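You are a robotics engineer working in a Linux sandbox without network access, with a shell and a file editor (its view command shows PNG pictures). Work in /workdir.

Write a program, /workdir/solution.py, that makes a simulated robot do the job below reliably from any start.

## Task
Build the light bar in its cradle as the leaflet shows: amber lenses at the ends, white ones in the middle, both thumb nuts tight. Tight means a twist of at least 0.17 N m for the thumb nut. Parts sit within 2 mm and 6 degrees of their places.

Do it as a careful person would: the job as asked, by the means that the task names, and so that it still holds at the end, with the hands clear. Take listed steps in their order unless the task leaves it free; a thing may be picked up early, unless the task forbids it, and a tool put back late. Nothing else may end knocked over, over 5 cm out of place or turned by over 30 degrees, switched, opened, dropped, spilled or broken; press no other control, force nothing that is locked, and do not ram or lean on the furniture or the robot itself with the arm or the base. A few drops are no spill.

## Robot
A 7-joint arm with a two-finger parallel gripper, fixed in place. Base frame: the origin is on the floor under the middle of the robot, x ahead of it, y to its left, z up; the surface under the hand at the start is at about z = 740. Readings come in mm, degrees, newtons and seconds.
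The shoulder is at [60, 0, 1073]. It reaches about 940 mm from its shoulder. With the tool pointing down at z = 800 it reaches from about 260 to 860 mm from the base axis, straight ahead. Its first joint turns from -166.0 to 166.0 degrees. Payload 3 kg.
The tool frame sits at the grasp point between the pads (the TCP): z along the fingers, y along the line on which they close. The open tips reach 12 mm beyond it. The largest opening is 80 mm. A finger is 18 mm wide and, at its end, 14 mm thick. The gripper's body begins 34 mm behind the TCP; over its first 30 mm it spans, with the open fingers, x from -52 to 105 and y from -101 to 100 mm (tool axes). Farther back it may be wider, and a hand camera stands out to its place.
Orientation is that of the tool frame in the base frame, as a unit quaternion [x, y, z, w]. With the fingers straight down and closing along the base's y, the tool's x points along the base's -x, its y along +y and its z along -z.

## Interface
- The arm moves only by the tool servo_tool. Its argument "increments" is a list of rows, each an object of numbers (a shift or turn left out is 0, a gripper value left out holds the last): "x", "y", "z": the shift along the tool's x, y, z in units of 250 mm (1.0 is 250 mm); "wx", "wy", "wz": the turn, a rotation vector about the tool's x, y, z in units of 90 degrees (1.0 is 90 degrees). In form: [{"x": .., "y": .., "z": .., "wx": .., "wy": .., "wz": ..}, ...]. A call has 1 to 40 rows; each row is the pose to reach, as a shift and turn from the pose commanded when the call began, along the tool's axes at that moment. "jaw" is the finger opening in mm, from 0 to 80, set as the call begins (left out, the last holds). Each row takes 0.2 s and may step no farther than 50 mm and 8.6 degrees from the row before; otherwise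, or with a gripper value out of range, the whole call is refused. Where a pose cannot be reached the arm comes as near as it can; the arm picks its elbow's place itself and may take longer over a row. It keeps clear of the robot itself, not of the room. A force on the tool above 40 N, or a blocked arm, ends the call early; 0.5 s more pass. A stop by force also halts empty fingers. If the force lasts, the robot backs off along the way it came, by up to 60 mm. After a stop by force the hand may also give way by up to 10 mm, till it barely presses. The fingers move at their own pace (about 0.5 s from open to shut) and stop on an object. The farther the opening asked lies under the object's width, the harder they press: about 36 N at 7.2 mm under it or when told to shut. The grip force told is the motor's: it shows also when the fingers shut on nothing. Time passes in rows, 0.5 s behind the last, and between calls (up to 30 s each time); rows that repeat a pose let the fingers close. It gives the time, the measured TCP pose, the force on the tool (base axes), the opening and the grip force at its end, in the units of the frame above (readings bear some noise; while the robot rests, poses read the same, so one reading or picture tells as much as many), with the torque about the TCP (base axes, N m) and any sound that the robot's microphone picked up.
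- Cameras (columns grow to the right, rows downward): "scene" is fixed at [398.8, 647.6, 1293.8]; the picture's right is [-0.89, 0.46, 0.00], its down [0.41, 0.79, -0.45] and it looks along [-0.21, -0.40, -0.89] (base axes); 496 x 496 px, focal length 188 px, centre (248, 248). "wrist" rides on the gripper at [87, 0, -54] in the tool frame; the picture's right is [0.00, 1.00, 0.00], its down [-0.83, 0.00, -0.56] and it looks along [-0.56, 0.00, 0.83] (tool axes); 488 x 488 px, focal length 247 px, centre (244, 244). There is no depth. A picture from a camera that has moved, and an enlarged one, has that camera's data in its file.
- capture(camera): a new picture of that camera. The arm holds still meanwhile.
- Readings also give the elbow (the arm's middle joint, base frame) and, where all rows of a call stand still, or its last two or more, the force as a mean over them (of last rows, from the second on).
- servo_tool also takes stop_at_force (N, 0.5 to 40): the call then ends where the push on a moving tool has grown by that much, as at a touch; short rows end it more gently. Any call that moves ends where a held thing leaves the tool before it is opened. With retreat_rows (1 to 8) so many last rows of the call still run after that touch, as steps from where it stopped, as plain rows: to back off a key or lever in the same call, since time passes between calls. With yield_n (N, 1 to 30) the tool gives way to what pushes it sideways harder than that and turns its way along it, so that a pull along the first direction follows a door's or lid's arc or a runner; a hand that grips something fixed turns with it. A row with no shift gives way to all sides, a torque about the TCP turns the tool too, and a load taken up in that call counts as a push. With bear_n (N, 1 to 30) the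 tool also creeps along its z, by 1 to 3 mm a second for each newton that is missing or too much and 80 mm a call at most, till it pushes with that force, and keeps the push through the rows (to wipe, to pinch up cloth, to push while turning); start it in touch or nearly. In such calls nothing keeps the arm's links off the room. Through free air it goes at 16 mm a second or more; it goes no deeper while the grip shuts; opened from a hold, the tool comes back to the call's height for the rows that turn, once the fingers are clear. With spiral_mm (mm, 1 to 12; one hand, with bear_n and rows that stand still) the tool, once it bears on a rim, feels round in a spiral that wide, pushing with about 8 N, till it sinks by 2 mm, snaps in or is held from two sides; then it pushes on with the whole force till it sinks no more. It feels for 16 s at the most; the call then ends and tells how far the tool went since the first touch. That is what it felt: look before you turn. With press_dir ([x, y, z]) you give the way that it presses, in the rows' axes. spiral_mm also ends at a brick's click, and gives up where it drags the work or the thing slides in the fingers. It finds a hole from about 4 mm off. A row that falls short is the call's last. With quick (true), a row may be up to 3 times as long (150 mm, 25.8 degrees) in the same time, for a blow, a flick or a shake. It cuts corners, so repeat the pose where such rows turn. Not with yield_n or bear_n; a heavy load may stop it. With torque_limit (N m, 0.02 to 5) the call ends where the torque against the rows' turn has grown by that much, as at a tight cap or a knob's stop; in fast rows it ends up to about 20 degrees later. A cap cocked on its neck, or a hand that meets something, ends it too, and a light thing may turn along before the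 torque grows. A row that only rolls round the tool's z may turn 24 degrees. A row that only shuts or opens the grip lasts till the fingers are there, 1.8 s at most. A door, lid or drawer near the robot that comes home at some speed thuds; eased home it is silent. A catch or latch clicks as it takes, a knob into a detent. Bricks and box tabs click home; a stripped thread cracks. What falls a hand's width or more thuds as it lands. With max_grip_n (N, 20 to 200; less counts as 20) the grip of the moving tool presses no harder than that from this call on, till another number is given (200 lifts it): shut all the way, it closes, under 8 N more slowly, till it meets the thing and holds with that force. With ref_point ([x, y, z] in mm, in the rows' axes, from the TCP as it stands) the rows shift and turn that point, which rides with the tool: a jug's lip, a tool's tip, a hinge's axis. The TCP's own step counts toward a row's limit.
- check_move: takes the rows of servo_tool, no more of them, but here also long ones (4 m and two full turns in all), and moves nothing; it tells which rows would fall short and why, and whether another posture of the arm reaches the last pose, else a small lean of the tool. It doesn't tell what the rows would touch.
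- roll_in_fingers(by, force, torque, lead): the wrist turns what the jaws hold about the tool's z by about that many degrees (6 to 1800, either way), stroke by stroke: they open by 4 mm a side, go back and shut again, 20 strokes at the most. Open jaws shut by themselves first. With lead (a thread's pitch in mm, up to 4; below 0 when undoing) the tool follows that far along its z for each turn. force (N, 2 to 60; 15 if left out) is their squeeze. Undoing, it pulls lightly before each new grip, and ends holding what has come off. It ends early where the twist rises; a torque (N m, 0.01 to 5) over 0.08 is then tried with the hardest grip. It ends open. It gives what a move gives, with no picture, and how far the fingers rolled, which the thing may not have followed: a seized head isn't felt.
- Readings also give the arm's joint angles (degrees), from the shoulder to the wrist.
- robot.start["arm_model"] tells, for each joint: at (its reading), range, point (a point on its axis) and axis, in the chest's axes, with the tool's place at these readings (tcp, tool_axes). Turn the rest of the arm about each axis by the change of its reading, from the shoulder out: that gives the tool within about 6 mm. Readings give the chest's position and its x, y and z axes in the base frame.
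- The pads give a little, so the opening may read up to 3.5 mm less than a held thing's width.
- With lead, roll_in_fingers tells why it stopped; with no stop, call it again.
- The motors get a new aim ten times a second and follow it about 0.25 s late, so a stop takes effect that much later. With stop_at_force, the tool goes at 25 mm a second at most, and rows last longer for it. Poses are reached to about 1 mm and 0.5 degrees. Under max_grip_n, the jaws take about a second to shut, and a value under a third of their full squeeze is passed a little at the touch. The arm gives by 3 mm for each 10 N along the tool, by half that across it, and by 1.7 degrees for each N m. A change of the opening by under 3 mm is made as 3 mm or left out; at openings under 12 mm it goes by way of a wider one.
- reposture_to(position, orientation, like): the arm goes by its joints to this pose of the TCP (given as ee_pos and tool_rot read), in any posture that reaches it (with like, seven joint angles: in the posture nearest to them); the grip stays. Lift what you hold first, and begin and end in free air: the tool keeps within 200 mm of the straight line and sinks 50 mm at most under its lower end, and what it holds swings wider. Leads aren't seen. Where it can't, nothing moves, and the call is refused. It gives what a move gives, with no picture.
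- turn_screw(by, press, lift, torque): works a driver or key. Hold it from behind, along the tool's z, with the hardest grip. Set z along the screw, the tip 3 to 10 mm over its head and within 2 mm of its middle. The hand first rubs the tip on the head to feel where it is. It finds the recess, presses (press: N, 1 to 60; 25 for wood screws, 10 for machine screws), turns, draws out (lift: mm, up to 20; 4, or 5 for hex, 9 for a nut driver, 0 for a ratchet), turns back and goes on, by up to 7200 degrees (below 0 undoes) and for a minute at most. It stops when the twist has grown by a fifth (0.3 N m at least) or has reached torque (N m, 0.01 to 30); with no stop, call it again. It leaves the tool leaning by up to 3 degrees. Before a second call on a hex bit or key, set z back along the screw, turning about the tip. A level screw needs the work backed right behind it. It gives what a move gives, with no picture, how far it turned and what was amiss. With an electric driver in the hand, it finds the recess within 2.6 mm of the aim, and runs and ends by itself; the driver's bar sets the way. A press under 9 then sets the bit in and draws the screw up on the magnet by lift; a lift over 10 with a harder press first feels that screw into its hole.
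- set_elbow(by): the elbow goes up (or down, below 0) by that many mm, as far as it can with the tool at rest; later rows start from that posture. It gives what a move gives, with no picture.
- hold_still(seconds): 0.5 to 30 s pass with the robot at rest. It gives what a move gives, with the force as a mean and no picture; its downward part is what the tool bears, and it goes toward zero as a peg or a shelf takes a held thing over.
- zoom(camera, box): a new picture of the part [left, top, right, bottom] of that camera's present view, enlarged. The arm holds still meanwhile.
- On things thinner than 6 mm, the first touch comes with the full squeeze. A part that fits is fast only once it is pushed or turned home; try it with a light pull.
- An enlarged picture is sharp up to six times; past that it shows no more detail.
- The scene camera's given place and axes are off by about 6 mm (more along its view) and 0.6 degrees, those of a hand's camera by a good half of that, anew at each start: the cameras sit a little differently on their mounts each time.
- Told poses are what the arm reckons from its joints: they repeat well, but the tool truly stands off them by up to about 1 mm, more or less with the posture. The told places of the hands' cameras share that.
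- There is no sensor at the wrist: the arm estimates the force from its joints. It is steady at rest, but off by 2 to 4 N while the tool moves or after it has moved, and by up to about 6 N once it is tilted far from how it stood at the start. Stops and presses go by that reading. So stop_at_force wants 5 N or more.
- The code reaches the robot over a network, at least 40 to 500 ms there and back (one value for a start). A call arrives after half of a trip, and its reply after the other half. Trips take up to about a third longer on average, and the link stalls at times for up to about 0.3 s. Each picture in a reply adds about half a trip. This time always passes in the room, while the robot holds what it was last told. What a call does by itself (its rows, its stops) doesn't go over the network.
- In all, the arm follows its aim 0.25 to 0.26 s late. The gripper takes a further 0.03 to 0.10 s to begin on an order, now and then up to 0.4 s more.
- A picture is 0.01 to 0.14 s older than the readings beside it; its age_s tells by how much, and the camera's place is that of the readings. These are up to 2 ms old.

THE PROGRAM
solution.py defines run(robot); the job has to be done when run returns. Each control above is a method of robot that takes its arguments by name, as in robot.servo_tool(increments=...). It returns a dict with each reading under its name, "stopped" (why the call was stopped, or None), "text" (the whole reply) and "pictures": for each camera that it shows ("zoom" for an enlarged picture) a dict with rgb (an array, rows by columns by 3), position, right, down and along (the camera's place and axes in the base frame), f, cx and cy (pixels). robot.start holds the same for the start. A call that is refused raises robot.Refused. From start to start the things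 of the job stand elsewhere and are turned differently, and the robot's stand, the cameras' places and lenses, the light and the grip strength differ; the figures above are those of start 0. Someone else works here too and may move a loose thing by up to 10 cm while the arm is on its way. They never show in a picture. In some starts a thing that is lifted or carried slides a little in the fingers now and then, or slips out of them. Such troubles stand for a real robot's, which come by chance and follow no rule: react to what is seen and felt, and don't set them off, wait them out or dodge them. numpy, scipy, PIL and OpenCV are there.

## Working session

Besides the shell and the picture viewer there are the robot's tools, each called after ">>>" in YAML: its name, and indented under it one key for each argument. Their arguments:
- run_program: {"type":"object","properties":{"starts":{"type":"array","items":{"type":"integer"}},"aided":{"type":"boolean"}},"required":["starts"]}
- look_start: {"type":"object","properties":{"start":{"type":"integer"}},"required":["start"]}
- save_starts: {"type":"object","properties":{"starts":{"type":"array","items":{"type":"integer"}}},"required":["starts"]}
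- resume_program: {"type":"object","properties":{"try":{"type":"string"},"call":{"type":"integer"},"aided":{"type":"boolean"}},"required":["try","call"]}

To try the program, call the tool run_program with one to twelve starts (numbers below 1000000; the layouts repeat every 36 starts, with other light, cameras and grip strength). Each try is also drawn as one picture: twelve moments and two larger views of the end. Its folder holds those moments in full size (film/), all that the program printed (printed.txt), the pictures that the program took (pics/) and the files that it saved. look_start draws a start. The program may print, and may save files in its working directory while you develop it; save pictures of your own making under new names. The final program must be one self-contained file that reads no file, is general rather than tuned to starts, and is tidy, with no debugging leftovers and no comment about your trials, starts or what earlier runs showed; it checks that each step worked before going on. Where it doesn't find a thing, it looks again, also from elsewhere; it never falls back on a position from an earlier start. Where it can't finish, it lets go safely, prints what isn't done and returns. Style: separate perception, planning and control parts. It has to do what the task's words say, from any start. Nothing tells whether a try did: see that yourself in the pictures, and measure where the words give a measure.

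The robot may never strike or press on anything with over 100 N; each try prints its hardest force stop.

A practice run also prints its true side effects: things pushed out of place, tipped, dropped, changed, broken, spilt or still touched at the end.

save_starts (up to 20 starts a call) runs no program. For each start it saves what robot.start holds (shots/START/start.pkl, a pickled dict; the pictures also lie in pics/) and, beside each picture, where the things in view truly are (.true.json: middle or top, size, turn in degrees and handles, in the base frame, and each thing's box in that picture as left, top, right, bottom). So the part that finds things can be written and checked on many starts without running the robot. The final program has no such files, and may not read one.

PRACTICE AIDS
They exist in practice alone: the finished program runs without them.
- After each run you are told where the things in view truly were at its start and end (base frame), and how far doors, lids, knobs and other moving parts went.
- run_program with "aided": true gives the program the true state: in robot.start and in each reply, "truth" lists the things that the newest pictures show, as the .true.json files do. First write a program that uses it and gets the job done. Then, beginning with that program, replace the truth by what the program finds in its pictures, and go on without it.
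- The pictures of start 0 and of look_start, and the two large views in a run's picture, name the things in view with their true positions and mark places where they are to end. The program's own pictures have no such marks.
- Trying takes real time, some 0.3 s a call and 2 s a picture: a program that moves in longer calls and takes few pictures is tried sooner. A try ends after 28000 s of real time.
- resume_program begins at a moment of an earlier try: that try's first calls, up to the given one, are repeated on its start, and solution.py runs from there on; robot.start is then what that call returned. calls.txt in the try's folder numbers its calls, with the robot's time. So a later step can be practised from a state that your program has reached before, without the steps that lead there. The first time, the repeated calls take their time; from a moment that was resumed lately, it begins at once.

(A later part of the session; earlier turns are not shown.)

```bash
cd /workdir && cat src/00_head.py src/10_shape.py src/20_parts.py
```

```text
"""Build the four-spot light bar in its cradle.

Units are mm, degrees and newtons. A pose is a 4 x 4 matrix. A part's frame sits in the
middle of its underside, with x along the finished bar and z up.
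"""
import itertools
from contextlib import suppress
from dataclasses import dataclass, field
from functools import cache, cached_property, lru_cache

import cv2
import numpy as np
from scipy import ndimage
from scipy.optimize import least_squares
from scipy.spatial import cKDTree
from scipy.spatial.distance import cdist
from scipy.spatial.transform import Rotation

TABLE_Z = 740.0


class Trouble(Exception):
    """A step did not work; it may be tried again."""


class Stuck(Exception):
    """The job cannot go on."""


# ======================================================================================
# Geometry
# ======================================================================================

def rotation(vector):
    """Rotation matrix of a rotation vector in degrees."""
    return cv2.Rodrigues(np.radians(np.asarray(vector, float)))[0]


def pose(x=0.0, y=0.0, z=0.0, roll=0.0, pitch=0.0, yaw=0.0):
    """Pose from a shift and a rotation vector."""
    result = np.eye(4)
    result[:3, :3] = rotation([roll, pitch, yaw])
    result[:3, 3] = x, y, z
    return result


def twist(frame):
    """The six numbers from which pose() would build this frame."""
    return np.r_[frame[:3, 3], Rotation.from_matrix(frame[:3, :3]).as_rotvec(degrees=True)]


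def inverse(frame):
    return np.linalg.inv(frame)


def transform(frame, points):
    return np.asarray(points, float) @ frame[:3, :3].T + frame[:3, 3]


def wrap(angle, period=360.0):
    return (angle + period / 2) % period - period / 2


def heading(frame):
    """Turn about the vertical, read from the y axis so that it suits parts and the tool."""
    return float(np.degrees(np.arctan2(-frame[0, 1], frame[1, 1])))


def lean(frame):
    """Angle between the frame's z axis and straight up."""
    return float(np.degrees(np.arccos(np.clip(frame[2, 2], -1, 1))))


def gap(first, second):
    """Level distance between two frames."""
    return float(np.linalg.norm(first[:2, 3] - second[:2, 3]))


def angle_between(first, second):
    cosine = (np.sum(first[:3, :3] * second[:3, :3]) - 1) / 2
    return float(np.degrees(np.arccos(np.clip(cosine, -1, 1))))


def raised(frame, height):
    return pose(z=height) @ frame


def unit(vectors):
    return vectors / (np.linalg.norm(vectors, axis=-1, keepdims=True) + 1e-12)


class Shape:
    """What a camera can see of a body: short edge pieces, round sides, and opaque faces.

    Least is the share of its edges that a picture must show for the body to count as seen.
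    """

    def __init__(self, piece=9.0, least=0.45):
        self.piece, self.least = piece, least
        self.edges = np.zeros((0, 2, 3))
        self.faces = np.zeros((0, 4, 3))
        self.rods = []

    def line(self, start, end, margin=1.0):
        start, end = np.array(start, float), np.array(end, float)
        length = np.linalg.norm(end - start)
        if length >= 2 * margin + 2:
            count = max(1, round((length - 2 * margin) / self.piece))
            stops = np.linspace(margin, length - margin, count + 1)
            points = start + np.outer(stops / length, end - start)
            self.edges = np.r_[self.edges, np.stack([points[:-1], points[1:]], 1)]
        return self

    def loft(self, *rings, rounded=0.0):
        """Join level rectangles; rounded corners show no edge."""
        loops = ring_corners(rings)
        for loop, side in itertools.product(loops, range(4)):
            self.line(loop[side - 1], loop[side], 1.0 + rounded)
        if not rounded:
            for start, end in zip(loops[:-1].reshape(-1, 3), loops[1:].reshape(-1, 3)):
                if start[2] != end[2]:
                    self.line(start, end)
        return self._skin(loops)

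    def round_corners(self, radius, half_x, half_y, bottom, top):
        """The upright edges of a box, which show only in its outline."""
        self.rods += [(radius, bottom, top, x * (half_x - radius), y * (half_y - radius), True)
                      for x, y in itertools.product((-1, 1), repeat=2)]
        return self

    def hide(self, *rings):
        """Like loft, but with no edges to look for."""
        return self._skin(ring_corners(rings))

    def solid(self, *rings, rounded=0.0):
        """A loft that is closed at both ends."""
        return self.loft(*rings, rounded=rounded).panel(rings[0]).panel(rings[-1])

    def panel(self, outline):
        self.faces = np.r_[self.faces, ring_corners([outline])]
        return self

    def circle(self, radius, z, x=0.0, y=0.0, count=8):
        angles = np.arange(count) * 2 * np.pi / count
        outward = np.c_[np.cos(angles), np.sin(angles), 0 * angles]
        along = np.cross([0, 0, 1], outward) * np.sqrt(0.14 * radius)
        middles = outward * (radius - 0.02) + [x, y, z]
        self.edges = np.r_[self.edges, np.stack([middles - along, middles + along], 1)]
        return self

    def rod(self, radius, bottom, top, x=0.0, y=0.0):
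        self.rods.append((radius, bottom, top, x, y, False))
        angles = np.arange(12) * np.pi / 6
        loop = 0.97 * radius * np.c_[np.cos(angles), np.sin(angles), 0 * angles]
        return self._skin(np.array([loop + [x, y, bottom], loop + [x, y, top]]))

    def _skin(self, loops):
        turned = np.roll(loops, 1, axis=1)
        quads = np.stack([loops[:-1], turned[:-1], turned[1:], loops[1:]], 2)
        self.faces = np.r_[self.faces, quads.reshape(-1, 4, 3)]
        return self

    def edges_from(self, eye):
        """All edge pieces, with the outlines of the round sides as seen from this point."""
        outlines = Shape(self.piece)
        for radius, bottom, top, x, y, corner in self.rods:
            towards = np.arctan2(eye[1] - y, eye[0] - x)
            distance = np.hypot(eye[0] - x, eye[1] - y)
            for side in (-1, 1) if distance > 2 * radius else ():
                angle = towards + side * np.arccos(radius / distance)
                out_x, out_y = radius * np.cos(angle), radius * np.sin(angle)
                if not corner or min(out_x * x, out_y * y) >= 0:
                    ends = np.array([(x + out_x, y + out_y, z) for z in (bottom, top)])
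                    # A corner's outline is drawn towards the eye, out of its sharp-edged box.
                    outlines.line(*ends + corner * (eye - ends) * radius / distance)
        return np.r_[self.edges, outlines.edges]


def ring(half_x, half_y, z, x=0.0):
    """A level rectangle as (x0, x1, y0, y1, z)."""
    return x - half_x, x + half_x, -half_y, half_y, z


def ring_corners(rings):
    return np.array([[(x0, y0, z), (x1, y0, z), (x1, y1, z), (x0, y1, z)]
                     for x0, x1, y0, y1, z in rings], float)


def hidden(points, eye, faces):
    """Which of the points have one of the (flat, convex) faces between them and the eye."""
    if not len(faces):
        return np.zeros(len(points), bool)
    rays, corners = points - eye, faces - eye
    normals = unit(np.cross(corners[:, 2] - corners[:, 0], corners[:, 3] - corners[:, 1]))
    depths = np.einsum("fk,fk->f", normals, corners[:, 0])
    behind = (rays @ normals.T - depths) * np.sign(depths) > 0.05
    walls = np.cross(corners, np.roll(corners, -1, axis=1)) * np.sign(depths)[:, None, None]
    inside = (rays @ walls.reshape(-1, 3).T).reshape(len(points), len(faces), 4).min(2) > 0
    return (behind & inside).any(1)


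# ======================================================================================
# The kit
# ======================================================================================

STUD_X = 137.0
SPOTS_X = (-97.0, -45.0, 45.0, 97.0)
BRIDGE = 54.0  # width of the cover between its middle windows
CRADLE_FLOOR = 6.3
STUD_TOP = 73.0
THREAD = 6.5  # how far a thumb nut runs down from where it first rests on its stud
PITCH = 1.0
NUT_TORQUE = 0.21
ENDS = (-1, 1)


def cradle_shape():
    shape = Shape(17).solid(ring(174.6, 41.6, 0), ring(174.6, 41.6, 6))
    for end in ENDS:
        wall, lip, back, nose = end * 150.4, end * 153.9, end * 160.4, end * 120.4
        shape.solid((wall, back, -38.4, 38.4, 6), (wall, back, -38.4, 38.4, 13),
                    (lip, back, -38.4, 38.4, 18))
        for side in ENDS:
            shape.solid((nose, wall, side * 28.4, side * 38.4, 6),
                        (nose, wall, side * 28.4, side * 38.4, 13),
                        (nose, wall, side * 31.9, side * 38.4, 18))
    return shape


def sink_shape():
    shape = Shape(14).solid(ring(150, 28, 0), ring(150, 28, 23.5), rounded=1)
    shape.loft(ring(119, 22, 24), rounded=1)
    for end in ENDS:
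        shape.rod(2.95, 27, 61, end * STUD_X).rod(2.95, 62, 72, end * STUD_X)
        shape.circle(2.0, STUD_TOP, end * STUD_X)
        for x, y in (0, end * 17), *((spot + end * 16, 0) for spot in SPOTS_X):
            shape.circle(1.5, 24, x, y, count=12).hide(*((x - 1.4, x + 1.4, y - 1.4, y + 1.4, z)
                                                         for z in (24.8, 30)))
    return shape


def driver_shape():
    shape = Shape().solid(ring(18, 22, 0), ring(18, 22, 26)).loft(ring(15, 11, 26.1))
    for end, z in itertools.product(ENDS, (-0.1, 26.1)):
        shape.circle(1.8, z, y=end * 17)
    return shape


def module_shape():
    shape = Shape().solid(ring(20, 20, 0), ring(20, 20, 10)).loft(ring(8, 8, 14.1))
    for end, z in itertools.product(ENDS, (-0.1, 10.1)):
        shape.circle(1.8, z, x=end * 16)
    return shape.panel(ring(12, 12, 12.5))


def reflector_shape():
    profile = (21, 0), (21, 17), (18.5, 17), (17.5, 16), (17.5, 11.5), (12.3, 3), (12.3, 1.5), (13.8, 0)
    shape = Shape().loft(*(ring(half, half, z) for half, z in profile), rounded=2)
    return shape.round_corners(3, 21, 21, 0, 17).hide(ring(13.8, 13.8, 0), ring(21, 21, 0))


def lens_shape():
    shape = Shape().solid(ring(21, 21, 4.9), ring(21, 21, 12.2), ring(20.2, 20.2, 13), rounded=2)
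    shape.solid(ring(15.35, 15.35, 0), ring(17, 17, 2), rounded=2)
    shape.round_corners(3, 21, 21, 4.9, 12.2).hide(ring(17, 17, 2), ring(17, 17, 4.9))
    return shape.circle(16.4, 13, count=16).circle(14.9, 13, count=12)


def block_shape():
    shape = Shape(7, least=0.37)
    for shoulder, face in (2, 0), (33, 35):
        shape.solid(ring(11, 24, shoulder), ring(10, 22, face), rounded=3.5)
        shape.loft(ring(5, 5, face), rounded=1)
    return shape.round_corners(4, 11, 24, 2, 33).hide(ring(11, 24, 2), ring(11, 24, 33))


def cover_shape():
    shape = Shape(14).loft(ring(150, 28, 37)).panel(ring(150, 28, 37))
    for x in SPOTS_X:
        shape.loft(ring(18, 18, 37, x))
    for end in ENDS:
        shape.circle(3.7, 37, end * STUD_X).line((-150, end * 28, 0), (150, end * 28, 0))
    return shape.hide(ring(150, 28, 0), ring(150, 28, 37))


def nut_shape():
    shape = Shape(5).rod(11.95, 0, 11.5).circle(11.95, 0.5, count=24).circle(11.45, 12, count=24)
    for z in 0, 12:
        shape.circle(4.4, z, count=12).panel(ring(8, 8, z))
    return shape


def leaflet_shape():
    """A board that leans back by 30 degrees; the space under it counts as solid."""
    board = (-210, 0, 3), (210, 0, 3), (210, 148.5, 260), (-210, 148.5, 260)
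    shape = Shape(25).hide((-210, 210, 0, 190, 3), (-210, 210, 148.5, 155, 260))
    for side in range(4):
        shape.line(board[side - 1], board[side])
    return shape


def surroundings_shape():
    """What bounds the work place, seen from its cradle: the next rig and the side wall."""
    shape = Shape().hide((-640, -532, 118, 245, 0), (-640, -532, 118, 245, 75),
                         (-640, -545, 145, 245, 140), (-640, -545, 244, 245, 141))
    return shape.hide((565, 566, -215, 480, 0), (565, 566, -215, 480, 200))


@dataclass(frozen=True, eq=False)
class Kind:
    """A sort of part. Patches are (colour, x, y, half x, half y) on its top, later ones on top.

    Hue is the vivid colour of most of its surface, if it has one.
    """
    name: str
    shape: Shape
    size: tuple
    symmetry: float
    grip_z: float
    patches: tuple
    hue: str = ""

    @property
    def radius(self):
        return np.hypot(*self.size[:2]) / 2

    @property
    def long(self):
        return self.size[0] > 100

    @cached_property
    def sides(self):
        """A frame in the middle of each side that it can lie on, z inward; the underside first."""
        turns = (0, 0), (0, 90), (0, -90), (90, 0), (-90, 0), (180, 0)
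        frames = [pose(0, 0, self.size[2] / 2, *turn) for turn in turns[:1 if self.long else 6]]
        return [frame @ pose(z=-abs(frame[:3, 2]) @ self.size / 2) for frame in frames]


CRADLE = Kind("cradle", cradle_shape(), (350, 84, 18), 180, 0, (
    ("dull", 0, 0, 110, 34), *(("blue", end * 155, 0, 4, 36) for end in ENDS),
    *(("blue", end * 136, side * 33.5, 14, 4) for end in ENDS for side in ENDS)))
LEAFLET = Kind("leaflet", leaflet_shape(), (420, 10, 260), 360, 0, ())
SURROUNDINGS = Kind("surroundings", surroundings_shape(), (1100, 0, 0), 360, 0, ())
SINK = Kind("heat sink", sink_shape(), (300, 56, 24), 180, 16, (
    ("white", 0, 0, 117, 20), *(("black", end * 136, 0, 13, 27) for end in ENDS)))
DRIVER = Kind("driver block", driver_shape(), (36, 44, 26), 180, 18, (
    ("blue", 0, 0, 17, 21), (None, 0, 0, 18, 13), ("neutral", 0, 0, 13, 9)), "blue")
MODULE = Kind("LED module", module_shape(), (40, 40, 14), 180, 14, (
    ("dim", 0, 0, 28, 28), (None, 0, 0, 23, 23), ("white", 0, 0, 18, 18), (None, 0, 0, 10, 10),
    ("yellow", 0, 0, 6, 6)))
REFLECTOR = Kind("reflector", reflector_shape(), (42, 42, 17), 90, 14, (
    ("plain", 0, 0, 30, 30), (None, 0, 0, 24, 24), ("ridge", 0, 0, 21, 21),
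    (None, 0, 0, 18, 18), ("dim", 0, 0, 6, 6)))
AMBER_LENS = Kind("amber lens", lens_shape(), (42, 42, 13), 90, 16.5, (
    ("dull", 0, 0, 29, 29), (None, 0, 0, 24, 24), ("amber", 0, 0, 20, 20)), "amber")
WHITE_LENS = Kind("white lens", lens_shape(), (42, 42, 13), 90, 16.5, (
    ("dim", 0, 0, 29, 29), (None, 0, 0, 24, 24), ("white", 0, 0, 20, 20),
    ("neutral", 0, 0, 7, 7)))
BLOCK = Kind("end block", block_shape(), (22, 48, 35), 180, 26, (
    ("plain", 0, 0, 25, 38), (None, 0, 0, 18, 31),
    ("grey", 0, 0, 10, 22), (None, 0, 0, 6, 6), ("black", 0, 0, 2.5, 2.5)))
COVER = Kind("window cover", cover_shape(), (300, 56, 37), 180, 31, (
    ("plain", 0, 0, 168, 46), (None, 0, 0, 158, 36),
    ("black", 0, 0, 149, 27), *((None, x, 0, 19, 19) for x in SPOTS_X)))
NUT = Kind("thumb nut", nut_shape(), (24, 24, 12), 15, 14, (
    ("dull", 0, 0, 20, 20), (None, 0, 0, 15, 15), ("yellow", 0, 0, 8, 8),
    (None, 0, 0, 4, 4)), "yellow")
ODDMENT = Kind("unknown thing", Shape(), (30, 30, 8), 15, 0, (
    ("plain", 0, 0, 46, 46), (None, 0, 0, 36, 36), ("odd", 0, 0, 7, 7)))
REVERSIBLE = BLOCK, NUT  # alike at both ends
LOOSE_KINDS = SINK, DRIVER, MODULE, REFLECTOR, AMBER_LENS, WHITE_LENS, BLOCK, COVER, NUT

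TIP_REACH = 12.3


def hand_shape(opening):
    """The fingers and the palm in the tool frame; only the pads' edges are looked for."""
    shape = Shape(5).hide(ring(20, 100, -35), ring(32, 100, -100))
    for side in ENDS:
        inner, seam, outer = (side * (opening / 2 + depth) for depth in (0, 9.4, 14.35))
        near, far = side * (opening / 2 + 1), side * (opening / 2 + 8)
        for x, z in (8.8, 9.4), (8.8, -5.6), (-8.8, -5.6):
            shape.line((x, near, z), (x, far, z))
        for y in seam, outer:
            shape.line((8.8, y, 9.4), (8.8, y, -5.6))
        shape.hide((-9.5, 9.5, inner, outer + side, 10.2), (-9.5, 9.5, inner, outer + side, -6.3))
        knuckle = side * (opening / 2 + 28)
        shape.hide((-10, 10, near, outer + 3 * side, -5), (-11, 11, far, knuckle, -22),
                   (-11, 11, far, knuckle, -45))
    return shape
```

```bash
cd /workdir && cat src/36_stray.py src/40_bench.py src/70_arm.py
```

```text
def directions(ends):
    """The nearest of twelve directions for each line in a picture."""
    across, down = (ends[:, 1] - ends[:, 0]).T
    return np.rint(np.arctan2(down, across) * 12 / np.pi).astype(int) % 12


def edge_maps(picture, shrink, known):
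    """For each direction: where the shrunk picture has such an edge, and no known part has."""
    small = cv2.resize(picture.rgb, None, fx=1 / shrink, fy=1 / shrink, interpolation=cv2.INTER_AREA)
    across, down = (cv2.Sobel(np.log(small + 12), -1, *order) / 8 for order in ((1, 0), (0, 1)))
    strength = np.linalg.norm(np.hypot(across, down), axis=2) + 1e-6
    maps = np.float32([np.linalg.norm(down * np.cos(angle) - across * np.sin(angle), axis=2)
                       for angle in np.arange(12) * np.pi / 12])
    maps = (maps / strength) ** 16 * ramp(strength, 0.02, 0.06)
    for part in known:
        edges = transform(part.pose, part.kind.shape.edges)
        ends = picture.project(edges[picture.shows(edges.mean(1), faces_of(known))]) / shrink
        for line, direction in zip(np.rint(ends).astype(int).tolist(), directions(ends)):
            cv2.line(maps[direction], *line, 0, 3)
    maps = ndimage.gaussian_filter(ndimage.maximum_filter(maps, (1, 2, 2)), (0, 1, 1))
    return maps - 0.7 * ndimage.gaussian_filter(maps, (0, 8, 8))


def stray_turns(kind):
    """All ways in which a fallen part may be turned; a long one is taken to stay fairly level."""
    if kind.long:
        return [pose(yaw=yaw) @ pose(roll=roll, pitch=pitch) for yaw, roll, pitch in
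                itertools.product(range(0, 180, 4), range(-45, 46, 15), (-12, 0, 12))]
    return [pose(yaw=yaw) @ pose(pitch=tilt) @ pose(yaw=spin) for tilt in range(0, 181, 15)
            for yaw in np.linspace(0, 360, int(30 * np.sin(np.radians(tilt))) + 1, endpoint=False)
            for spin in range(0, kind.symmetry, 15)]


class NewEdges:
    """The edges in a picture of a place that no known part accounts for."""

    def __init__(self, picture, kind, middle, known):
        self.picture, self.kind, self.ray = picture, kind, middle - picture.eye
        cell = 3.0 if kind.long else 1.2
        self.shrink = cell * picture.focal / np.linalg.norm(self.ray)
        self.pad = int(2.5 * (kind.radius + 20) / cell)
        maps = edge_maps(picture, self.shrink, known)
        self.shifted = np.lib.stride_tricks.sliding_window_view(
            np.pad(maps, [(0, 0)] + [(self.pad, self.pad)] * 2), maps.shape[1:], (1, 2))

    def scores(self, frame):
        """How well the part lies on them, both along and across, with its origin at each pixel."""
        eye = transform(inverse(frame), self.picture.eye)
        edges = self.kind.shape.edges_from(eye)
        edges = transform(frame, edges[~hidden(edges.mean(1), eye, self.kind.shape.faces)])
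        ends = (self.picture.project(edges) - self.picture.project(frame[:3, 3])) / self.shrink
        columns, rows = np.clip(np.rint(ends.mean(1)).astype(int) + self.pad, 0, 2 * self.pad).T
        ways = directions(ends)
        spins = np.exp(ways * 1j * np.pi / 6)
        along = (spins * spins.sum().conjugate()).real > 0
        first, second = (self.shifted[ways[group], rows[group], columns[group]].sum(0)
                         / np.float32(group.sum() + 2) for group in (along, ~along))
        return 0.25 * (first + second) + 0.5 * np.minimum(first, second)

    def score(self, frame):
        scores = self.scores(frame)
        pixel = (self.picture.project(frame[:3, 3]) + 0.5) / self.shrink
        column, row = np.clip(pixel.astype(int), 1, len(scores) - 1)
        return scores[row - 1:row + 2, column - 1:column + 2].max()

    def likely_poses(self):
        options = []
        for z, turn in itertools.product((15, 42, 68), stray_turns(self.kind)):
            eye = self.picture.eye
            centre = eye + self.ray * (TABLE_Z + z - eye[2]) / self.ray[2]
            frame = pose(*centre) @ turn @ pose(z=-self.kind.size[2] / 2)
            scores = self.scores(frame)
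            row, column = np.unravel_index(scores.argmax(), scores.shape)
            towards = self.picture.ray((np.array([column, row]) + 0.5) * self.shrink - 0.5)
            swing = np.degrees(np.cross(unit(frame[:3, 3] - eye), towards))
            options.append((scores[row, column], pose(*eye, *swing) @ pose(*-eye) @ frame))
        return [frame for _, frame in sorted(options, key=lambda option: -option[0])[:60]]


def has_room(part, others):
    """Whether a part is above the table, with its middle in none of the others."""
    def middle(thing):
        return thing.pose @ pose(z=thing.kind.size[2] / 2)

    return corners(part)[:, 2].min() > TABLE_Z - 7 and not any(
        (abs((inverse(middle(other)) @ middle(part))[:3, 3]) < np.array(other.kind.size) / 2 - 2).all()
        for other in others if other.kind is not CRADLE)


def find_stray(pictures, kind, middle, known):
    """A part that fell near a place, however it lies, from pictures all round; None if unseen."""
    views, options = [NewEdges(picture, kind, middle, known) for picture in pictures], []
    for view, second in zip(views, pictures[1:] + pictures[:1]):
        spread = (8, 5, 10, 8, 5, 2) if kind.long else (5, 5, 5, 7, 7, 7)
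        fits = [match(view.picture, kind.shape, guess, spread) for guess in view.likely_poses()]
        for fit in sorted(fits, key=lambda fit: -fit.evidence * view.score(fit.pose))[:8]:
            ray = unit(fit.pose[:3, 3] - view.picture.eye)
            frame = max((match(second, kind.shape, pose(*ray * depth) @ fit.pose, (2, 2, 2, 4, 4, 3))
                         for depth in range(-18, 19, 6)), key=lambda found: found.evidence).pose
            checks = [match(picture, kind.shape, frame, (1, 1, 1, 2, 2, 1.5)) for picture in pictures]
            support = np.mean([check.support for check in checks])
            novelty = np.mean([other.score(check.pose) for other, check in zip(views, checks)])
            if (support > kind.shape.least + 0.08 and novelty > 0.2
                    and has_room(Part(kind, frame), known)
                    and all(right_colour(picture, kind, frame) for picture in pictures)):
                options.append((novelty * sum(check.evidence for check in checks), frame))
                note('stray', twist(frame), np.array([novelty] + [found.support for found in checks]))  #DEV
    if not options:
        return None
    _, frame = max(options, key=lambda option: option[0])
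    # Of two like ends, the one that faces up or away from the robot is taken for the top.
    reverse = kind in REVERSIBLE and frame[:3, 2] @ middle < 0
    return Part(kind, frame @ kind.sides[-1] if reverse else frame, 1.0)


class Eye:
    """Takes pictures with the wrist camera, from wherever the arm stands."""

    def __init__(self, robot, arm):
        self.robot, self.arm = robot, arm
        self.mount, self.table_tint = TOLD_MOUNT, None
        self.lens = robot.start["pictures"]["wrist"]

    def wide(self):
        return self.picture(self.robot.capture(camera="wrist")["pictures"]["wrist"])

    def close(self, points):
        """An enlarged picture of the square that holds these points."""
        local = transform(inverse(self.arm.tool @ self.mount), points)
        full = len(self.lens["rgb"])
        pixels = np.clip(full / 2 + self.lens["f"] * local[:, :2] / np.maximum(local[:, 2:], 1),
                         0, full)
        side = int(max(np.ptp(pixels, axis=0).max(), full / 4))
        corner = np.clip((pixels.min(0) + pixels.max(0) - side) / 2, 0, full - side).astype(int)
        return self._zoom(np.r_[corner, corner + side].tolist())

    def around(self, frame, reach):
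        """An enlarged picture of the table under a frame."""
        angles = np.arange(8) * np.pi / 4
        rim = frame[:2, 3] + reach * np.c_[np.cos(angles), np.sin(angles)]
        return self.close(np.c_[rim, np.full(8, TABLE_Z + 25)])

    def halves(self):
        """Two enlarged pictures of the view above the fingers."""
        full = len(self.lens["rgb"])
        side = int(0.62 * full)
        return [self._zoom([left, 10, left + side, 10 + side]) for left in (0, full - side)]

    def _zoom(self, box):
        return self.picture(self.robot.zoom(camera="wrist", box=box)["pictures"]["zoom"])

    def picture(self, data):
        return Picture(data, self.mount, self.arm.opening, self.table_tint)


class Bench:
    """What is known to stand on the table. The bar's frame is that of the seated heat sink."""

    def __init__(self, cradle, steps):
        self.cradle = Part(CRADLE, cradle)
        self.bar = cradle @ pose(z=CRADLE_FLOOR)
        self.scenery, self.loose, self.refuted = [Part(SURROUNDINGS, cradle)], [], []
        self.steps, self.done = steps, []

    def wanted(self, kind):
        return sum(step.kind is kind and step not in self.done for step in self.steps)

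    def stock(self, kind):
        """The surest sightings of a kind, as many as are still wanted."""
        parts = [part for part in self.loose if part.kind is kind]
        return sorted(parts, key=lambda part: -part.quality)[:self.wanted(kind)]

    def seated(self, step):
        return Part(step.kind, self.bar @ pose(step.x, 0, step.z))

    @property
    def built(self):
        return [self.cradle, *map(self.seated, self.done)]

    def everything(self, but=None):
        return [part for part in self.scenery + self.built + self.loose if part is not but]

    def spot(self, wides, halves):
        """Add the wanted parts that the pictures show: long ones from afar, small ones enlarged."""
        faces = faces_of(self.scenery + self.built)
        for picture, kind in itertools.product(wides + halves, LOOSE_KINDS):
            if self.wanted(kind) and kind.long == (picture in wides):
                for part in find(picture, kind, faces):
                    if self.credible(part):
                        self.enter(part)
        self.loose = [part for part in self.loose
                      if part.quality > FAIR or part in self.stock(part.kind)]
        note('bench', [(p.kind.name, *p.pose[:2, 3].round().tolist(), round(float(p.quality), 2)) for p in self.loose])  #DEV

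    def credible(self, part):
        """A sighting has to be the better, the more often such a one was refuted at its place."""
        doubts = sum(other.kind is part.kind and overlap(part, other) for other in self.refuted)
        return (part.quality > (FAINT, FAIR, SURE)[min(doubts, 2)]
                and not any(overlap(part, other) for other in self.built))

    def enter(self, part):
        rivals = [other for other in self.loose if overlap(part, other)]
        if all(other.quality < part.quality for other in rivals):
            self.loose = [other for other in self.loose if other not in rivals] + [part]

    def unexplained(self, picture):
        """Spots on the table where something lies that is not known."""
        things = self.everything()
        spots = likely_poses(picture, ODDMENT, 260.0, faces_of(things))
        return [spot for spot in spots if self.within_bounds(spot)
                and not any(overlap(Part(ODDMENT, spot), thing) for thing in self.built + self.loose)]

    def within_bounds(self, frame):
        x, y, _ = transform(inverse(self.cradle.pose), frame[:3, 3])
        return -510 < x < 540 and -200 < y < 330

    def forget_missing(self, picture):
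        """Strike off the loose parts that should be in plain view and are not."""
        for part in list(self.loose):
            if picture.shows(corners(part)[4:], faces_of(self.everything(part))).all():
                fit = match(picture, part.kind.shape, part.pose, STANDING)
                if not fit.seen and sighting(picture, part.kind, fit).quality < FAINT:
                    self.loose.remove(part)

    def confirm(self, picture, part):
        """Sharpen a loose part's pose from close by, or strike it off if it is not there."""
        faces = faces_of(self.everything(part))
        fit = fit_standing(picture, part.kind, part.pose, STANDING, faces)
        if fit.support < 0.65:
            wide = match_widely(picture, part.kind.shape, fit.pose, (8, 8, 4, 6, 6, 12), faces)
            moved = Part(part.kind, wide.pose)
            guesses = [moved.pose if moved.astray else moved.levelled().pose]
            guesses += [] if part.kind in REVERSIBLE else [fit.pose @ part.kind.sides[-1]]
            for guess in guesses:
                other = fit_standing(picture, part.kind, guess, STANDING, faces)
                fit = other if other.evidence > 1.2 * fit.evidence else fit
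        note('look', twist(inverse(part.pose) @ fit.pose), round(fit.support, 2), fit.pieces)  #DEV
        if fit.seen and right_colour(picture, part.kind, fit.pose, faces):
            part.pose, part.quality = fit.pose, max(part.quality, fit.support)
            return True
        self.loose.remove(part)
        self.refuted.append(part)
        return False

    def measure_bar(self, picture, others=()):
        """Follow the heat sink, which has a little play in the cradle."""
        faces = faces_of([part for part in [*self.built, *others] if part.kind is not SINK])
        fit = match(picture, SINK.shape, self.bar, (0.5, 0.5, 0.2, 0.05, 0.05, 0.15), faces)
        if fit.support > 0.6:
            x, y, *_, yaw = twist(inverse(self.bar) @ fit.pose) * fit.pieces / (fit.pieces + 20)
            self.bar = self.bar @ pose(x, y, yaw=yaw)
        note('bar', twist(inverse(self.cradle.pose) @ fit.pose), round(fit.support, 2), fit.pieces)  #DEV

    def measure_seat(self, picture, step, held):
        """Where to aim: between the part's place on the bar and the part that it rests on."""
        if self.done:
            self.measure_bar(picture, [held])
        seat = self.seated(step).pose
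        if step.base:
            base = self.seated(step.base)
            others = [self.seated(other) for other in self.done if other is not step.base]
            fit = match(picture, base.kind.shape, base.pose, (0.7, 0.7, 0.3, 0.1, 0.1, 0.7),
                        faces_of([held, *others]))
            note('base', twist(inverse(base.pose) @ fit.pose), round(fit.support, 2), fit.pieces)  #DEV
            if fit.support > 0.6:
                x, y, *_, yaw = twist(inverse(base.pose) @ fit.pose) / 2
                seat = seat @ pose(x, y, yaw=yaw)
        return seat

    def measure_placed(self, picture, step):
        """How a placed part sits against its place on the bar; None if it is not seen there."""
        seat = self.seated(step).pose
        others = [self.cradle, *(self.seated(other) for other in self.done if other is not step)]
        fit = match_widely(picture, step.kind.shape, seat, (2, 2, 4, 2, 2, 3), faces_of(others))
        note('placed', twist(inverse(seat) @ fit.pose), round(fit.support, 2), fit.pieces)  #DEV
        if fit.seen and right_colour(picture, step.kind, fit.pose, faces_of(others)):
            return inverse(seat) @ fit.pose
        return None


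# ======================================================================================
# Control
# ======================================================================================

TRAVEL_Z = TABLE_Z + 140


class Arm:
    """Moves the tool, and keeps track of the commanded pose from which all rows are reckoned."""

    def __init__(self, robot, kinematics):
        self.robot, self.kinematics = robot, kinematics
        self.reading = robot.start
        self.aim, self.asked_opening = self.tool, self.opening

    @property
    def tool(self):
        frame = pose(*self.reading["ee_pos"])
        frame[:3, :3] = Rotation.from_quat(self.reading["tool_rot"]).as_matrix()
        return frame

    @property
    def opening(self):
        return self.reading["gripper_width"]

    @property
    def holding(self):
        return self.opening - self.asked_opening > 4

    def follow(self, waypoints, pause=0, **options):
        """Go straight through the waypoints; false if the arm was stopped or fell short."""
        poses = [self.aim] * pause + subdivide([self.aim, *waypoints], 40, 8)
        names, scale = ("x", "y", "z", "wx", "wy", "wz"), np.repeat([250.0, 90.0], 3)
        self.asked_opening = options.get("jaw", self.asked_opening)
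        while poses:
            changes = [twist(inverse(self.aim) @ aim) for aim in poses[:40]]
            changes = list(itertools.takewhile(lambda row: np.linalg.norm(row[3:]) < 165, changes))
            rows = [dict(zip(names, (change / scale).tolist())) for change in changes]
            path, poses = [self.aim, *poses[:len(rows)]], poses[len(rows):]
            if not self._note(self.robot.servo_tool(increments=rows, **options), path):
                return False
        return True

    def jaws(self, opening):
        return self.follow([], pause=3, jaw=float(np.clip(opening, 0, 80)))

    def rise(self, z=TRAVEL_Z, **options):
        """Go straight up, and a little outward where the robot's own body is near."""
        distance, bearing = self.kinematics.polar(self.aim)
        lift = z - self.aim[2, 3]
        if lift > 1:
            top = raised(self.aim, lift)
            top[:3, 3] = self.kinematics.place(max(distance, 320), bearing, z)
            self.follow([raised(self.aim, min(lift, 75)), top], **options)

    def swing(self, goal):
        """Go by the joints, which also brings the elbow back upright."""
        joints = self.kinematics.posture(goal)
        if joints is None:
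            return False
        try:
            return self._note(self.robot.reposture_to(
                position=goal[:3, 3].tolist(), like=joints.tolist(),
                orientation=Rotation.from_matrix(goal[:3, :3]).as_quat().tolist()), [goal, goal])
        except self.robot.Refused as refusal:
            note('!! refused', refusal)  #DEV
            return False

    def travel(self, goal, cloud=np.zeros((0, 3))):
        """Take the empty hand to a pose, passing well above the points of the cloud."""
        distance, bearing = self.kinematics.polar(goal)
        above = goal.copy()
        above[:3, 3] = self.kinematics.place(max(distance, 320), bearing, TRAVEL_Z)
        path = route(self.kinematics, raised(self.aim, TRAVEL_Z - self.aim[2, 3]), above)
        height = TRAVEL_Z + lifted_clear(path, 80, cloud, 22)
        above[2, 3] = max(height, goal[2, 3])
        self.rise(height)
        if not (self.swing(above) or self.follow(route(self.kinematics, self.aim, above))):
            return False
        return np.allclose(above, goal) and self.opening > 75 or self.follow([goal], jaw=80.0)

    def roll(self, **options):
        self.reading = self.robot.roll_in_fingers(**options)
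        self.aim, self.asked_opening = self.tool, self.opening
        return self.reading["stopped"] or ""

    def _note(self, reading, path):
        """Keep a reply and work out the commanded pose; true if the move ran to its end."""
        self.reading = reading
        stopped = reading["stopped"] or ""
        if "on the row's line" in stopped:
            fine = subdivide(path, 0.3, 0.3)
            self.aim = min(fine, key=lambda aim: np.linalg.norm(aim[:3, 3] - reading["ee_pos"]))
        else:
            self.aim = path[-1]
        error = twist(inverse(self.aim) @ self.tool)
        short = np.linalg.norm(error[:3]) > 6 or np.linalg.norm(error[3:]) > 3
        short = short or "as far as the arm can" in reading["text"]
        if short or stopped and "on the row's line" not in stopped:
            note('!! stop', error, [l for l in reading['text'].split('\n') if l.split(':')[0] not in QUIET])  #DEV
            self.aim = self.tool
        return not (stopped or short)


def subdivide(waypoints, step, turn):
    """Poses along straight lines through the waypoints, leaving out the first."""
    poses = []
    for start, end in zip(waypoints, waypoints[1:]):
        change = twist(inverse(start) @ end)
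        parts = max(np.linalg.norm(change[:3]) / step, np.linalg.norm(change[3:]) / turn)
        count = max(1, int(np.ceil(parts)))
        poses += [start @ pose(*change * (index + 1) / count) for index in range(count)]
    return poses
```

```bash
cd /workdir && cat src/55_plan.py
```

```text
@dataclass(eq=False)
class Step:
    """Put a part at x and z on the bar. It meets its first guide at entry above that seat."""
    kind: Kind
    x: float
    z: float
    entry: float
    base: "Step | None" = None

    def __str__(self):
        return self.kind.name + (f" at {self.x:+.0f} mm" if self.x else "")


def leaflet_steps():
    modules = [Step(MODULE, x, 24, 7) for x in SPOTS_X]
    reflectors = [Step(REFLECTOR, module.x, 34, 4, module) for module in modules]
    colours = AMBER_LENS, WHITE_LENS, WHITE_LENS, AMBER_LENS
    return [Step(SINK, 0, 0, 12), Step(DRIVER, 0, 24, 7), *modules, *reflectors,
            *(Step(kind, base.x, 46, 5, base) for kind, base in zip(colours, reflectors)),
            *(Step(BLOCK, end * STUD_X, 24, STUD_TOP - 24) for end in ENDS), Step(COVER, 0, 25, 34),
            *(Step(NUT, end * STUD_X, 62, STUD_TOP - 62) for end in ENDS)]


def is_home(kind, offset):
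    """Whether a part with this offset from its seat is in; a nut need only rest on its thread."""
    if offset is None or gap(offset, pose()) > 2.5:
        return False
    highest = corners(Part(kind, offset))[:4, 2].max()
    return highest < THREAD + 2 if kind is NUT else highest < 2.8 and abs(heading(offset)) < 5


def cloud_of(parts, near=None):
    cloud = np.concatenate([transform(part.pose, surface_points(part.kind)) for part in parts])
    return cloud if near is None else cloud[np.hypot(*(cloud[:, :2] - near[:2, 3]).T) < 330]


def finger_boxes(opening):
    """One finger as boxes (x0, x1, y0, y1, z0, z1) in the tool frame."""
    inner = opening / 2
    return np.array([(-9, 9, inner, inner + 14.5, -6, TIP_REACH),
                     (-10, 10, inner + 3, inner + 22, -14, -6),
                     (-11, 11, inner + 3, inner + 28, -35, -14)])


BODY_BOXES = np.array([(-24, 24, 0, 101, -64, -34), (-52, 34, 0, 101, -110, -48),
                       (-52, 34, 0, 104, -110, -64), (34, 107, 0, 48, -110, -36),
                       (-75, 75, 0, 75, -330, -110)])
BODY_CORNERS = np.array([corner for box in BODY_BOXES for corner in
                         itertools.product(box[:2], (-box[3], box[3]), box[4:])])


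def box_clearance(boxes, points):
    """Least distance from the points to the boxes; below zero inside."""
    beyond = np.maximum(boxes[:, None, ::2] - points, points - boxes[:, None, 1::2])
    distances = np.linalg.norm(np.maximum(beyond, 0), axis=2) + np.minimum(beyond.max(2), 0)
    return float(distances.min(initial=50.0))


def clearance(tool, opening, cloud):
    """Room around the hand. Its body, known less exactly than the fingers, needs 2 mm more."""
    points = transform(inverse(tool), cloud)
    points[:, 1] = abs(points[:, 1])
    points = points[(abs(points[:, 0]) < 135) & (points[:, 1] < 135) & (points[:, 2] < 40)]
    body = min(box_clearance(BODY_BOXES, points[points[:, 2] < -5]),
               transform(tool, BODY_CORNERS)[:, 2].min() - TABLE_Z)
    return min(body - 2, box_clearance(finger_boxes(opening), points[abs(points[:, 0]) < 35]))


def reachable(kinematics, tool, cloud, swings=SWINGS):
    """Whether the arm can come down to this pose from above, with its wrist clear of things."""
    joints = kinematics.posture(raised(tool, -3), swings)
    if joints is None or kinematics.posture(raised(tool, 75), swings) is None:
        return False
    _, points, axes = kinematics.forward(joints)
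    wrist = points[5] + np.outer((-65, 0, 65), axes[5])
    return min(wrist[:, 2].min() - TABLE_Z, cdist(wrist, cloud).min(initial=np.inf)) > 68


def lifted_clear(tools, opening, cloud, room):
    """The least lift that leaves this much room around the hand at all of these poses."""
    lift = 0
    while lift < 300 and any(clearance(raised(tool, lift), opening, cloud) < room for tool in tools):
        lift += 10
    return lift


@dataclass
class Grasp:
    """A way to take a part. An awkward one only serves to move it to a better spot."""
    tool: np.ndarray
    width: float
    awkward: bool
    cost: float
    opening: float = 0.0


def tip_corners(width):
    """The inner corners of the finger tips when shut on this width, then the outer ones when open."""
    return ring_corners([ring(9, width / 2 + out, TIP_REACH) for out in (0, 21)]).reshape(-1, 3)


def grasp_effort(kind, turn, tilt, side, shift, lift):
    """Least for an upright hand that closes across the bar, in the middle of the part."""
    skew = 0 if kind is NUT else abs(wrap(turn, 90))
    lengthwise = kind.long and turn % 180 > 0
    narrow = kind.size[turn % 180 in (75, 90, 105)] < 30
    if shift and (skew > 15 or narrow or lengthwise) or lengthwise and (side or abs(tilt) > 20):
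        return np.inf
    return (abs(tilt) + 8 * (tilt < 0) + 4 * abs(side) + abs(shift) + 1.2 * lift + 35 * lengthwise
            + 25 * bool(turn % kind.symmetry) + {0: 0, 15: 35, 30: 55, 45: 40}[skew])


@cache
def grasp_options(kind):
    """All ways to take a part, in its own frame, easiest first.

    The cover can also be taken through its middle windows, by the bridge between them.
    """
    points, options = surface_points(kind), []
    wall = kind.size[2] - 4 * (kind is MODULE)
    turns = range(0, 360, {SINK: 180, COVER: 90}.get(kind, 15))
    sides = (0, 4, -4, 9, -9, 16, -16) + (2, -2) * kind.long
    for turn, shift in itertools.product(turns, (0, 8, -8)):
        frame = pose(yaw=turn) @ pose(shift)
        local = abs(transform(inverse(frame), points))
        width = BRIDGE if kind is COVER and turn % 180 else 2 * local[local[:, 0] < 12, 1].max()
        tips = tip_corners(width)
        for tilt, side, lift in itertools.product((0, 10, -10, 20, -20, 30, -30, 40), sides,
                                                  (0, 4, 7, 10)):
            cost = grasp_effort(kind, turn, tilt, side, shift, lift)
            tool = frame @ tool_pose((0, 0, 0), 0, tilt, side) @ pose(z=-5)
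            heights = transform(tool, tips)[:, 2]
            lift += max(kind.grip_z - tool[2, 3], 1.7 - heights.min())
            if cost < np.inf and lift + heights[:4].reshape(2, 2).min(1).max() < wall - 3.5:
                square = kind is NUT or turn % (180 if kind.long else 90) == 0
                handy = square and -10 <= tilt <= 20 and abs(side) < 7
                options.append(Grasp(raised(tool, lift), width, not handy, cost))
    return sorted(options, key=lambda option: option.cost)


@cache
def rolling_options(kind, stance):
    """All ways to take a toppled part, first those that can roll it a quarter towards upright."""
    options = []
    for turn in range(0, 360, 90):
        frame = kind.sides[stance] @ pose(yaw=turn)
        local = transform(inverse(frame), surface_points(kind))
        half_length, half_width, height = local.max(0)
        wall = local[local[:, 1] > half_width - 0.5]
        for tilt, shift, z in itertools.product((-30, -25, -20, -10, 0, 30, 40, 45, 50, 55),
                                                (-1, 0, 1), np.arange(2, height - 7, 8)):
            tool = tool_pose((shift * (half_length - 5), 0, z), 0, tilt)
            tool = tool @ pose(9 * np.sign(tilt), 0, -TIP_REACH)
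            touching = (abs(transform(inverse(tool), wall)[:, ::2] - (0, 3)) < 9).all(1).sum()
            if touching > 2 and box_clearance(BODY_BOXES, transform(inverse(tool), local)) > 4:
                cost = 4 * best_rest(kind, inverse(frame @ tool))[0] + 150 / touching
                options.append(Grasp(frame @ tool, 2 * half_width, True, cost))
    return sorted(options, key=lambda option: option.cost)


def plan_grasp(kinematics, part, cloud, now, failed=(), loyalty=0):
    """The easiest grasp within reach: roomy, near the present pose, and unlike those that failed.

    Loyalty is what it costs to turn the hand from how it stands now.
    """
    best = None
    for option in rolling_options(part.kind, part.stance) if part.stance else grasp_options(part.kind):
        if best and option.cost + 50 / 7 >= best.cost:
            break
        tool = part.pose @ option.tool
        lift = max(0, TABLE_Z + 1.2 - transform(tool, tip_corners(option.width))[:, 2].min())
        if lift > 2.5:
            continue
        tool = raised(tool, lift)
        cost = option.cost + 0.02 * abs(kinematics.wrist_turn(tool) - kinematics.wrist_turn(now))
        cost += loyalty * (angle_between(tool, now) > 6) + part.astray * abs(tool_leans(tool)).sum() / 2
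        cost += 30 * sum(gap(tool, other) < 20 and angle_between(tool, other) < 8 for other in failed)
        for slack in 7, 3.5:
            opening = option.width + 2 * slack
            room = min(clearance(tool, opening, cloud), slack)
            if room > 0.5 and not (best and best.cost <= cost + 50 / room):
                if reachable(kinematics, tool, cloud):
                    best = Grasp(tool, option.width, option.awkward, cost + 50 / room, opening)
            if not -3 < room < slack:
                break
    return best


def plan_descent(part, tool):
    """Tool poses that bring the open fingers down along the part's sides, slowly at the end."""
    across = part.pose[:3, np.argmax(abs(tool[:3, 1] @ part.pose[:3, :3]))]
    upward = unit(np.array([0, 0, 1]) - across[2] * across)
    poses = [pose(*upward * height) @ tool for height in (34, 4, 2, 0)]
    return [raised(poses[0], 10), *poses]


def squared(kind, held, opening):
    """A held part's pose, turned flat against the pads if the opening shows that it has done so."""
    across = held[1, :2]
    sides = [axis for axis in (0, 1)
             if abs(opening - kind.size[axis]) < 1.5 and abs(across[axis]) > 0.3]
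    if kind is NUT or not sides:
        return held
    axis = max(sides, key=lambda side: abs(across[side]))
    return held @ pose(yaw=wrap(np.degrees(np.arctan2(across[1], across[0])) - 90 * axis, 180))


def plan_placing(kinematics, step, seat, held, opening, cloud):
    """The held part's frame, renamed by its symmetry so that the hand fits; None if it cannot.

    The camera is best kept over the middle of the bar, away from the studs.
    """
    options = []
    for turn in np.arange(0, 360, step.kind.symmetry):
        tool = seat @ inverse(held @ pose(yaw=turn))
        room = clearance(raised(tool, 2), opening + 2, cloud)
        outward = np.sign(step.x + 1) * (inverse(seat) @ tool)[0, 0]
        if room > 0 and (abs(tool_leans(tool)) < (25, 7)).all():
            options.append((min(room, 3) - outward, turn, tool))
    for _, turn, tool in sorted(options, key=lambda option: -option[0]):
        if reachable(kinematics, tool, cloud):
            return held @ pose(yaw=turn)
    return None


def setting_down(kind, held, spot):
    """The tool pose that gives a held part this pose on the table, as far as the hand can lean."""
    tool = spot @ inverse(held)
    leans, outline = np.clip(tool_leans(tool), (-38, -16), (58, 16)), corners(Part(kind, held))
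    for share in np.linspace(1, 0.4, 10):
        tool = tool_pose(tool[:3, 3], heading(tool), *leans * share)
        part, tips, body = (transform(tool, points)[:, 2].min()
                            for points in (outline, tip_corners(0), BODY_CORNERS))
        if part < min(tips, body - 5):
            break
    return raised(tool, TABLE_Z - min(part, tips, body - 5))


def best_rest(kind, held):
    """The most upright way to lay a held part down so that it stays: (cost, pose over the spot)."""
    options = []
    for side in kind.sides:
        *footprint, height = abs(side[:3, :3].T) @ kind.size
        tipping = min(0.75 * np.degrees(np.arctan2(min(footprint), height)), 35)
        reached = setting_down(kind, held, raised(inverse(side), TABLE_Z)) @ held
        fall = corners(Part(kind, reached))[:, 2].min() - TABLE_Z
        options.append((lean(side) + 90 * (lean(reached @ side) / tipping) ** 2 + 10 * fall,
                        inverse(side)))
    return min(options, key=lambda option: option[0])


def plan_parking(kinematics, bench, kind, held, tool):
    """A pose on free table by the cradle in which a held part can be left, to be taken anew."""
    cloud, (_, rest) = cloud_of(bench.everything()), best_rest(kind, held)
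    half_x, half_y = np.array(kind.size[:2]) / 2 + (10 if kind.long else 22)
    footprint = np.array([(-half_x, half_x, -half_y, half_y, -5, 80)])
    grip, options = raised(setting_down(kind, held, raised(rest, TABLE_Z)), -TABLE_Z), []
    for x, y, yaw in itertools.product(range(-450, 451, 25), range(-160, 161, 20),
                                       range(0, 360, 180 if kind.long else 45)):
        spot = bench.cradle.pose @ pose(x, y, yaw=yaw)
        if kind.long or 340 < kinematics.polar(spot)[0] < 720:
            roll = abs(kinematics.wrist_turn(spot @ grip) - kinematics.wrist_turn(tool))
            options.append((gap(spot, tool) + roll, spot))
    options.sort(key=lambda option: option[0])

    def effort(spot):
        grasp = plan_grasp(kinematics, Part(kind, spot @ rest), cloud, spot @ grip)
        return grasp.cost + gap(spot, tool) / 50 if grasp else np.inf

    for lift, swings in (1, [0]), (11, SWINGS), (31, SWINGS):
        free = (spot for _, spot in options
                if box_clearance(footprint, transform(inverse(spot), cloud)) > 0
                and clearance(raised(spot @ grip, lift), 70, cloud) > 3
                and reachable(kinematics, raised(spot @ grip, lift), cloud, swings))
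        best = min(itertools.islice(free, 20), key=effort, default=None)
        if best is not None:
            return best @ rest
    return None


def route(kinematics, start, goal):
    """A path of tool poses that bends around the robot and keeps within the wrist's range."""
    first, last = (np.array([*kinematics.polar(tool), tool[2, 3], kinematics.wrist_turn(tool),
                             *tool_leans(tool)]) for tool in (start, goal))
    _, sweep, _, roll, *leans = last - first
    count = int(max(gap(start, goal) / 30, np.linalg.norm([sweep - roll, *leans]) / 7.4)) + 2
    return [tool_pose(kinematics.place(distance, bearing, z), bearing - wrist, tilt, side)
            for distance, bearing, z, wrist, tilt, side in np.linspace(first, last, count)]


def routes_over_table(kinematics, start, goal, kind, cloud):
    """Routes with their costs, cheapest first: short, and over bare table rather than the work."""
    things, options = cKDTree(cloud[:, :2]), []
    detours = [] if kind.long else itertools.product((95, 150), range(0, 360, 20))
    for reach, way in (0, 0), *detours:
        via = pose(*rotation([0, 0, way])[:, 0] * reach) @ goal
        if reach and not 320 < kinematics.polar(via)[0] < 720:
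            continue
        path = route(kinematics, start, via) + route(kinematics, via, goal)[1:] * bool(reach)
        points = np.array([tool[:2, 3] for tool in path])
        exposed = ramp(things.query(points[1:])[0], kind.radius + 15, kind.radius - 10)
        options.append((np.linalg.norm(np.diff(points, axis=0), axis=1) @ (1 + 4 * exposed), path))
    return sorted(options, key=lambda option: option[0])


def plan_carry(kinematics, start, goal, kind, held, cloud):
    """A low route on which the held part and the hand pass just clear of what stands below."""
    best, best_cost = None, np.inf
    for cost, path in routes_over_table(kinematics, start, goal, kind, cloud):
        if cost > best_cost:
            break
        heights = []
        for tool in path:
            lowest = min(corners(Part(kind, tool @ held))[:, 2].min(), tool[2, 3] - 15)
            flat = Part(kind, tool @ held).floor
            below = (abs(transform(inverse(flat), cloud)[:, :2]) < np.array(kind.size[:2]) / 2 + 25)
            lift = cloud[below.all(1), 2].max(initial=TABLE_Z + 35) + 16 + 14 * kind.long - lowest
            heights.append(tool[2, 3] + lift + lifted_clear([raised(tool, lift)], 60, cloud, 8))
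        heights[-1] = max(heights[-1], goal[2, 3])
        heights = ndimage.grey_dilation(heights, structure=[-40, -20, 0, 0, 0, -20, -40],
                                        mode="nearest")
        path = [raised(tool, z - tool[2, 3]) for tool, z in zip(path, heights)]
        cost += 4 * (heights.max() - heights[-1])
        cost += 300 * sum(kinematics.posture(tool) is None for tool in path[1::3])
        if cost < best_cost:
            best, best_cost = path, cost
    return best + [goal]


def plan_entry(step, seat, held, wobble):
    """Tool poses that lower a part into its seat: slowly at both ends, wobbling at the first."""
    if wobble:
        sway = (0, 0, 0.5) if step.kind.long else (wobble, wobble, 0)
        phases = np.arange(12) * np.pi / 3
        start = [pose(sway[0] * np.cos(phase), sway[1] * np.sin(phase), height,
                      yaw=sway[2] * np.sin(phase))
                 for phase, height in zip(phases, step.entry + np.linspace(1, -3, 12))]
    else:
        start = [pose(z=step.entry + height) for height in (1, -1, -3)]
    finish = [pose(z=height) for height in (5, 3, 1, -1, -3) if height < step.entry - 3]
    offsets = [pose(z=step.entry + 15), pose(z=step.entry + 3), *start, *finish]
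    return [seat @ offset @ inverse(held) for offset in offsets]
```

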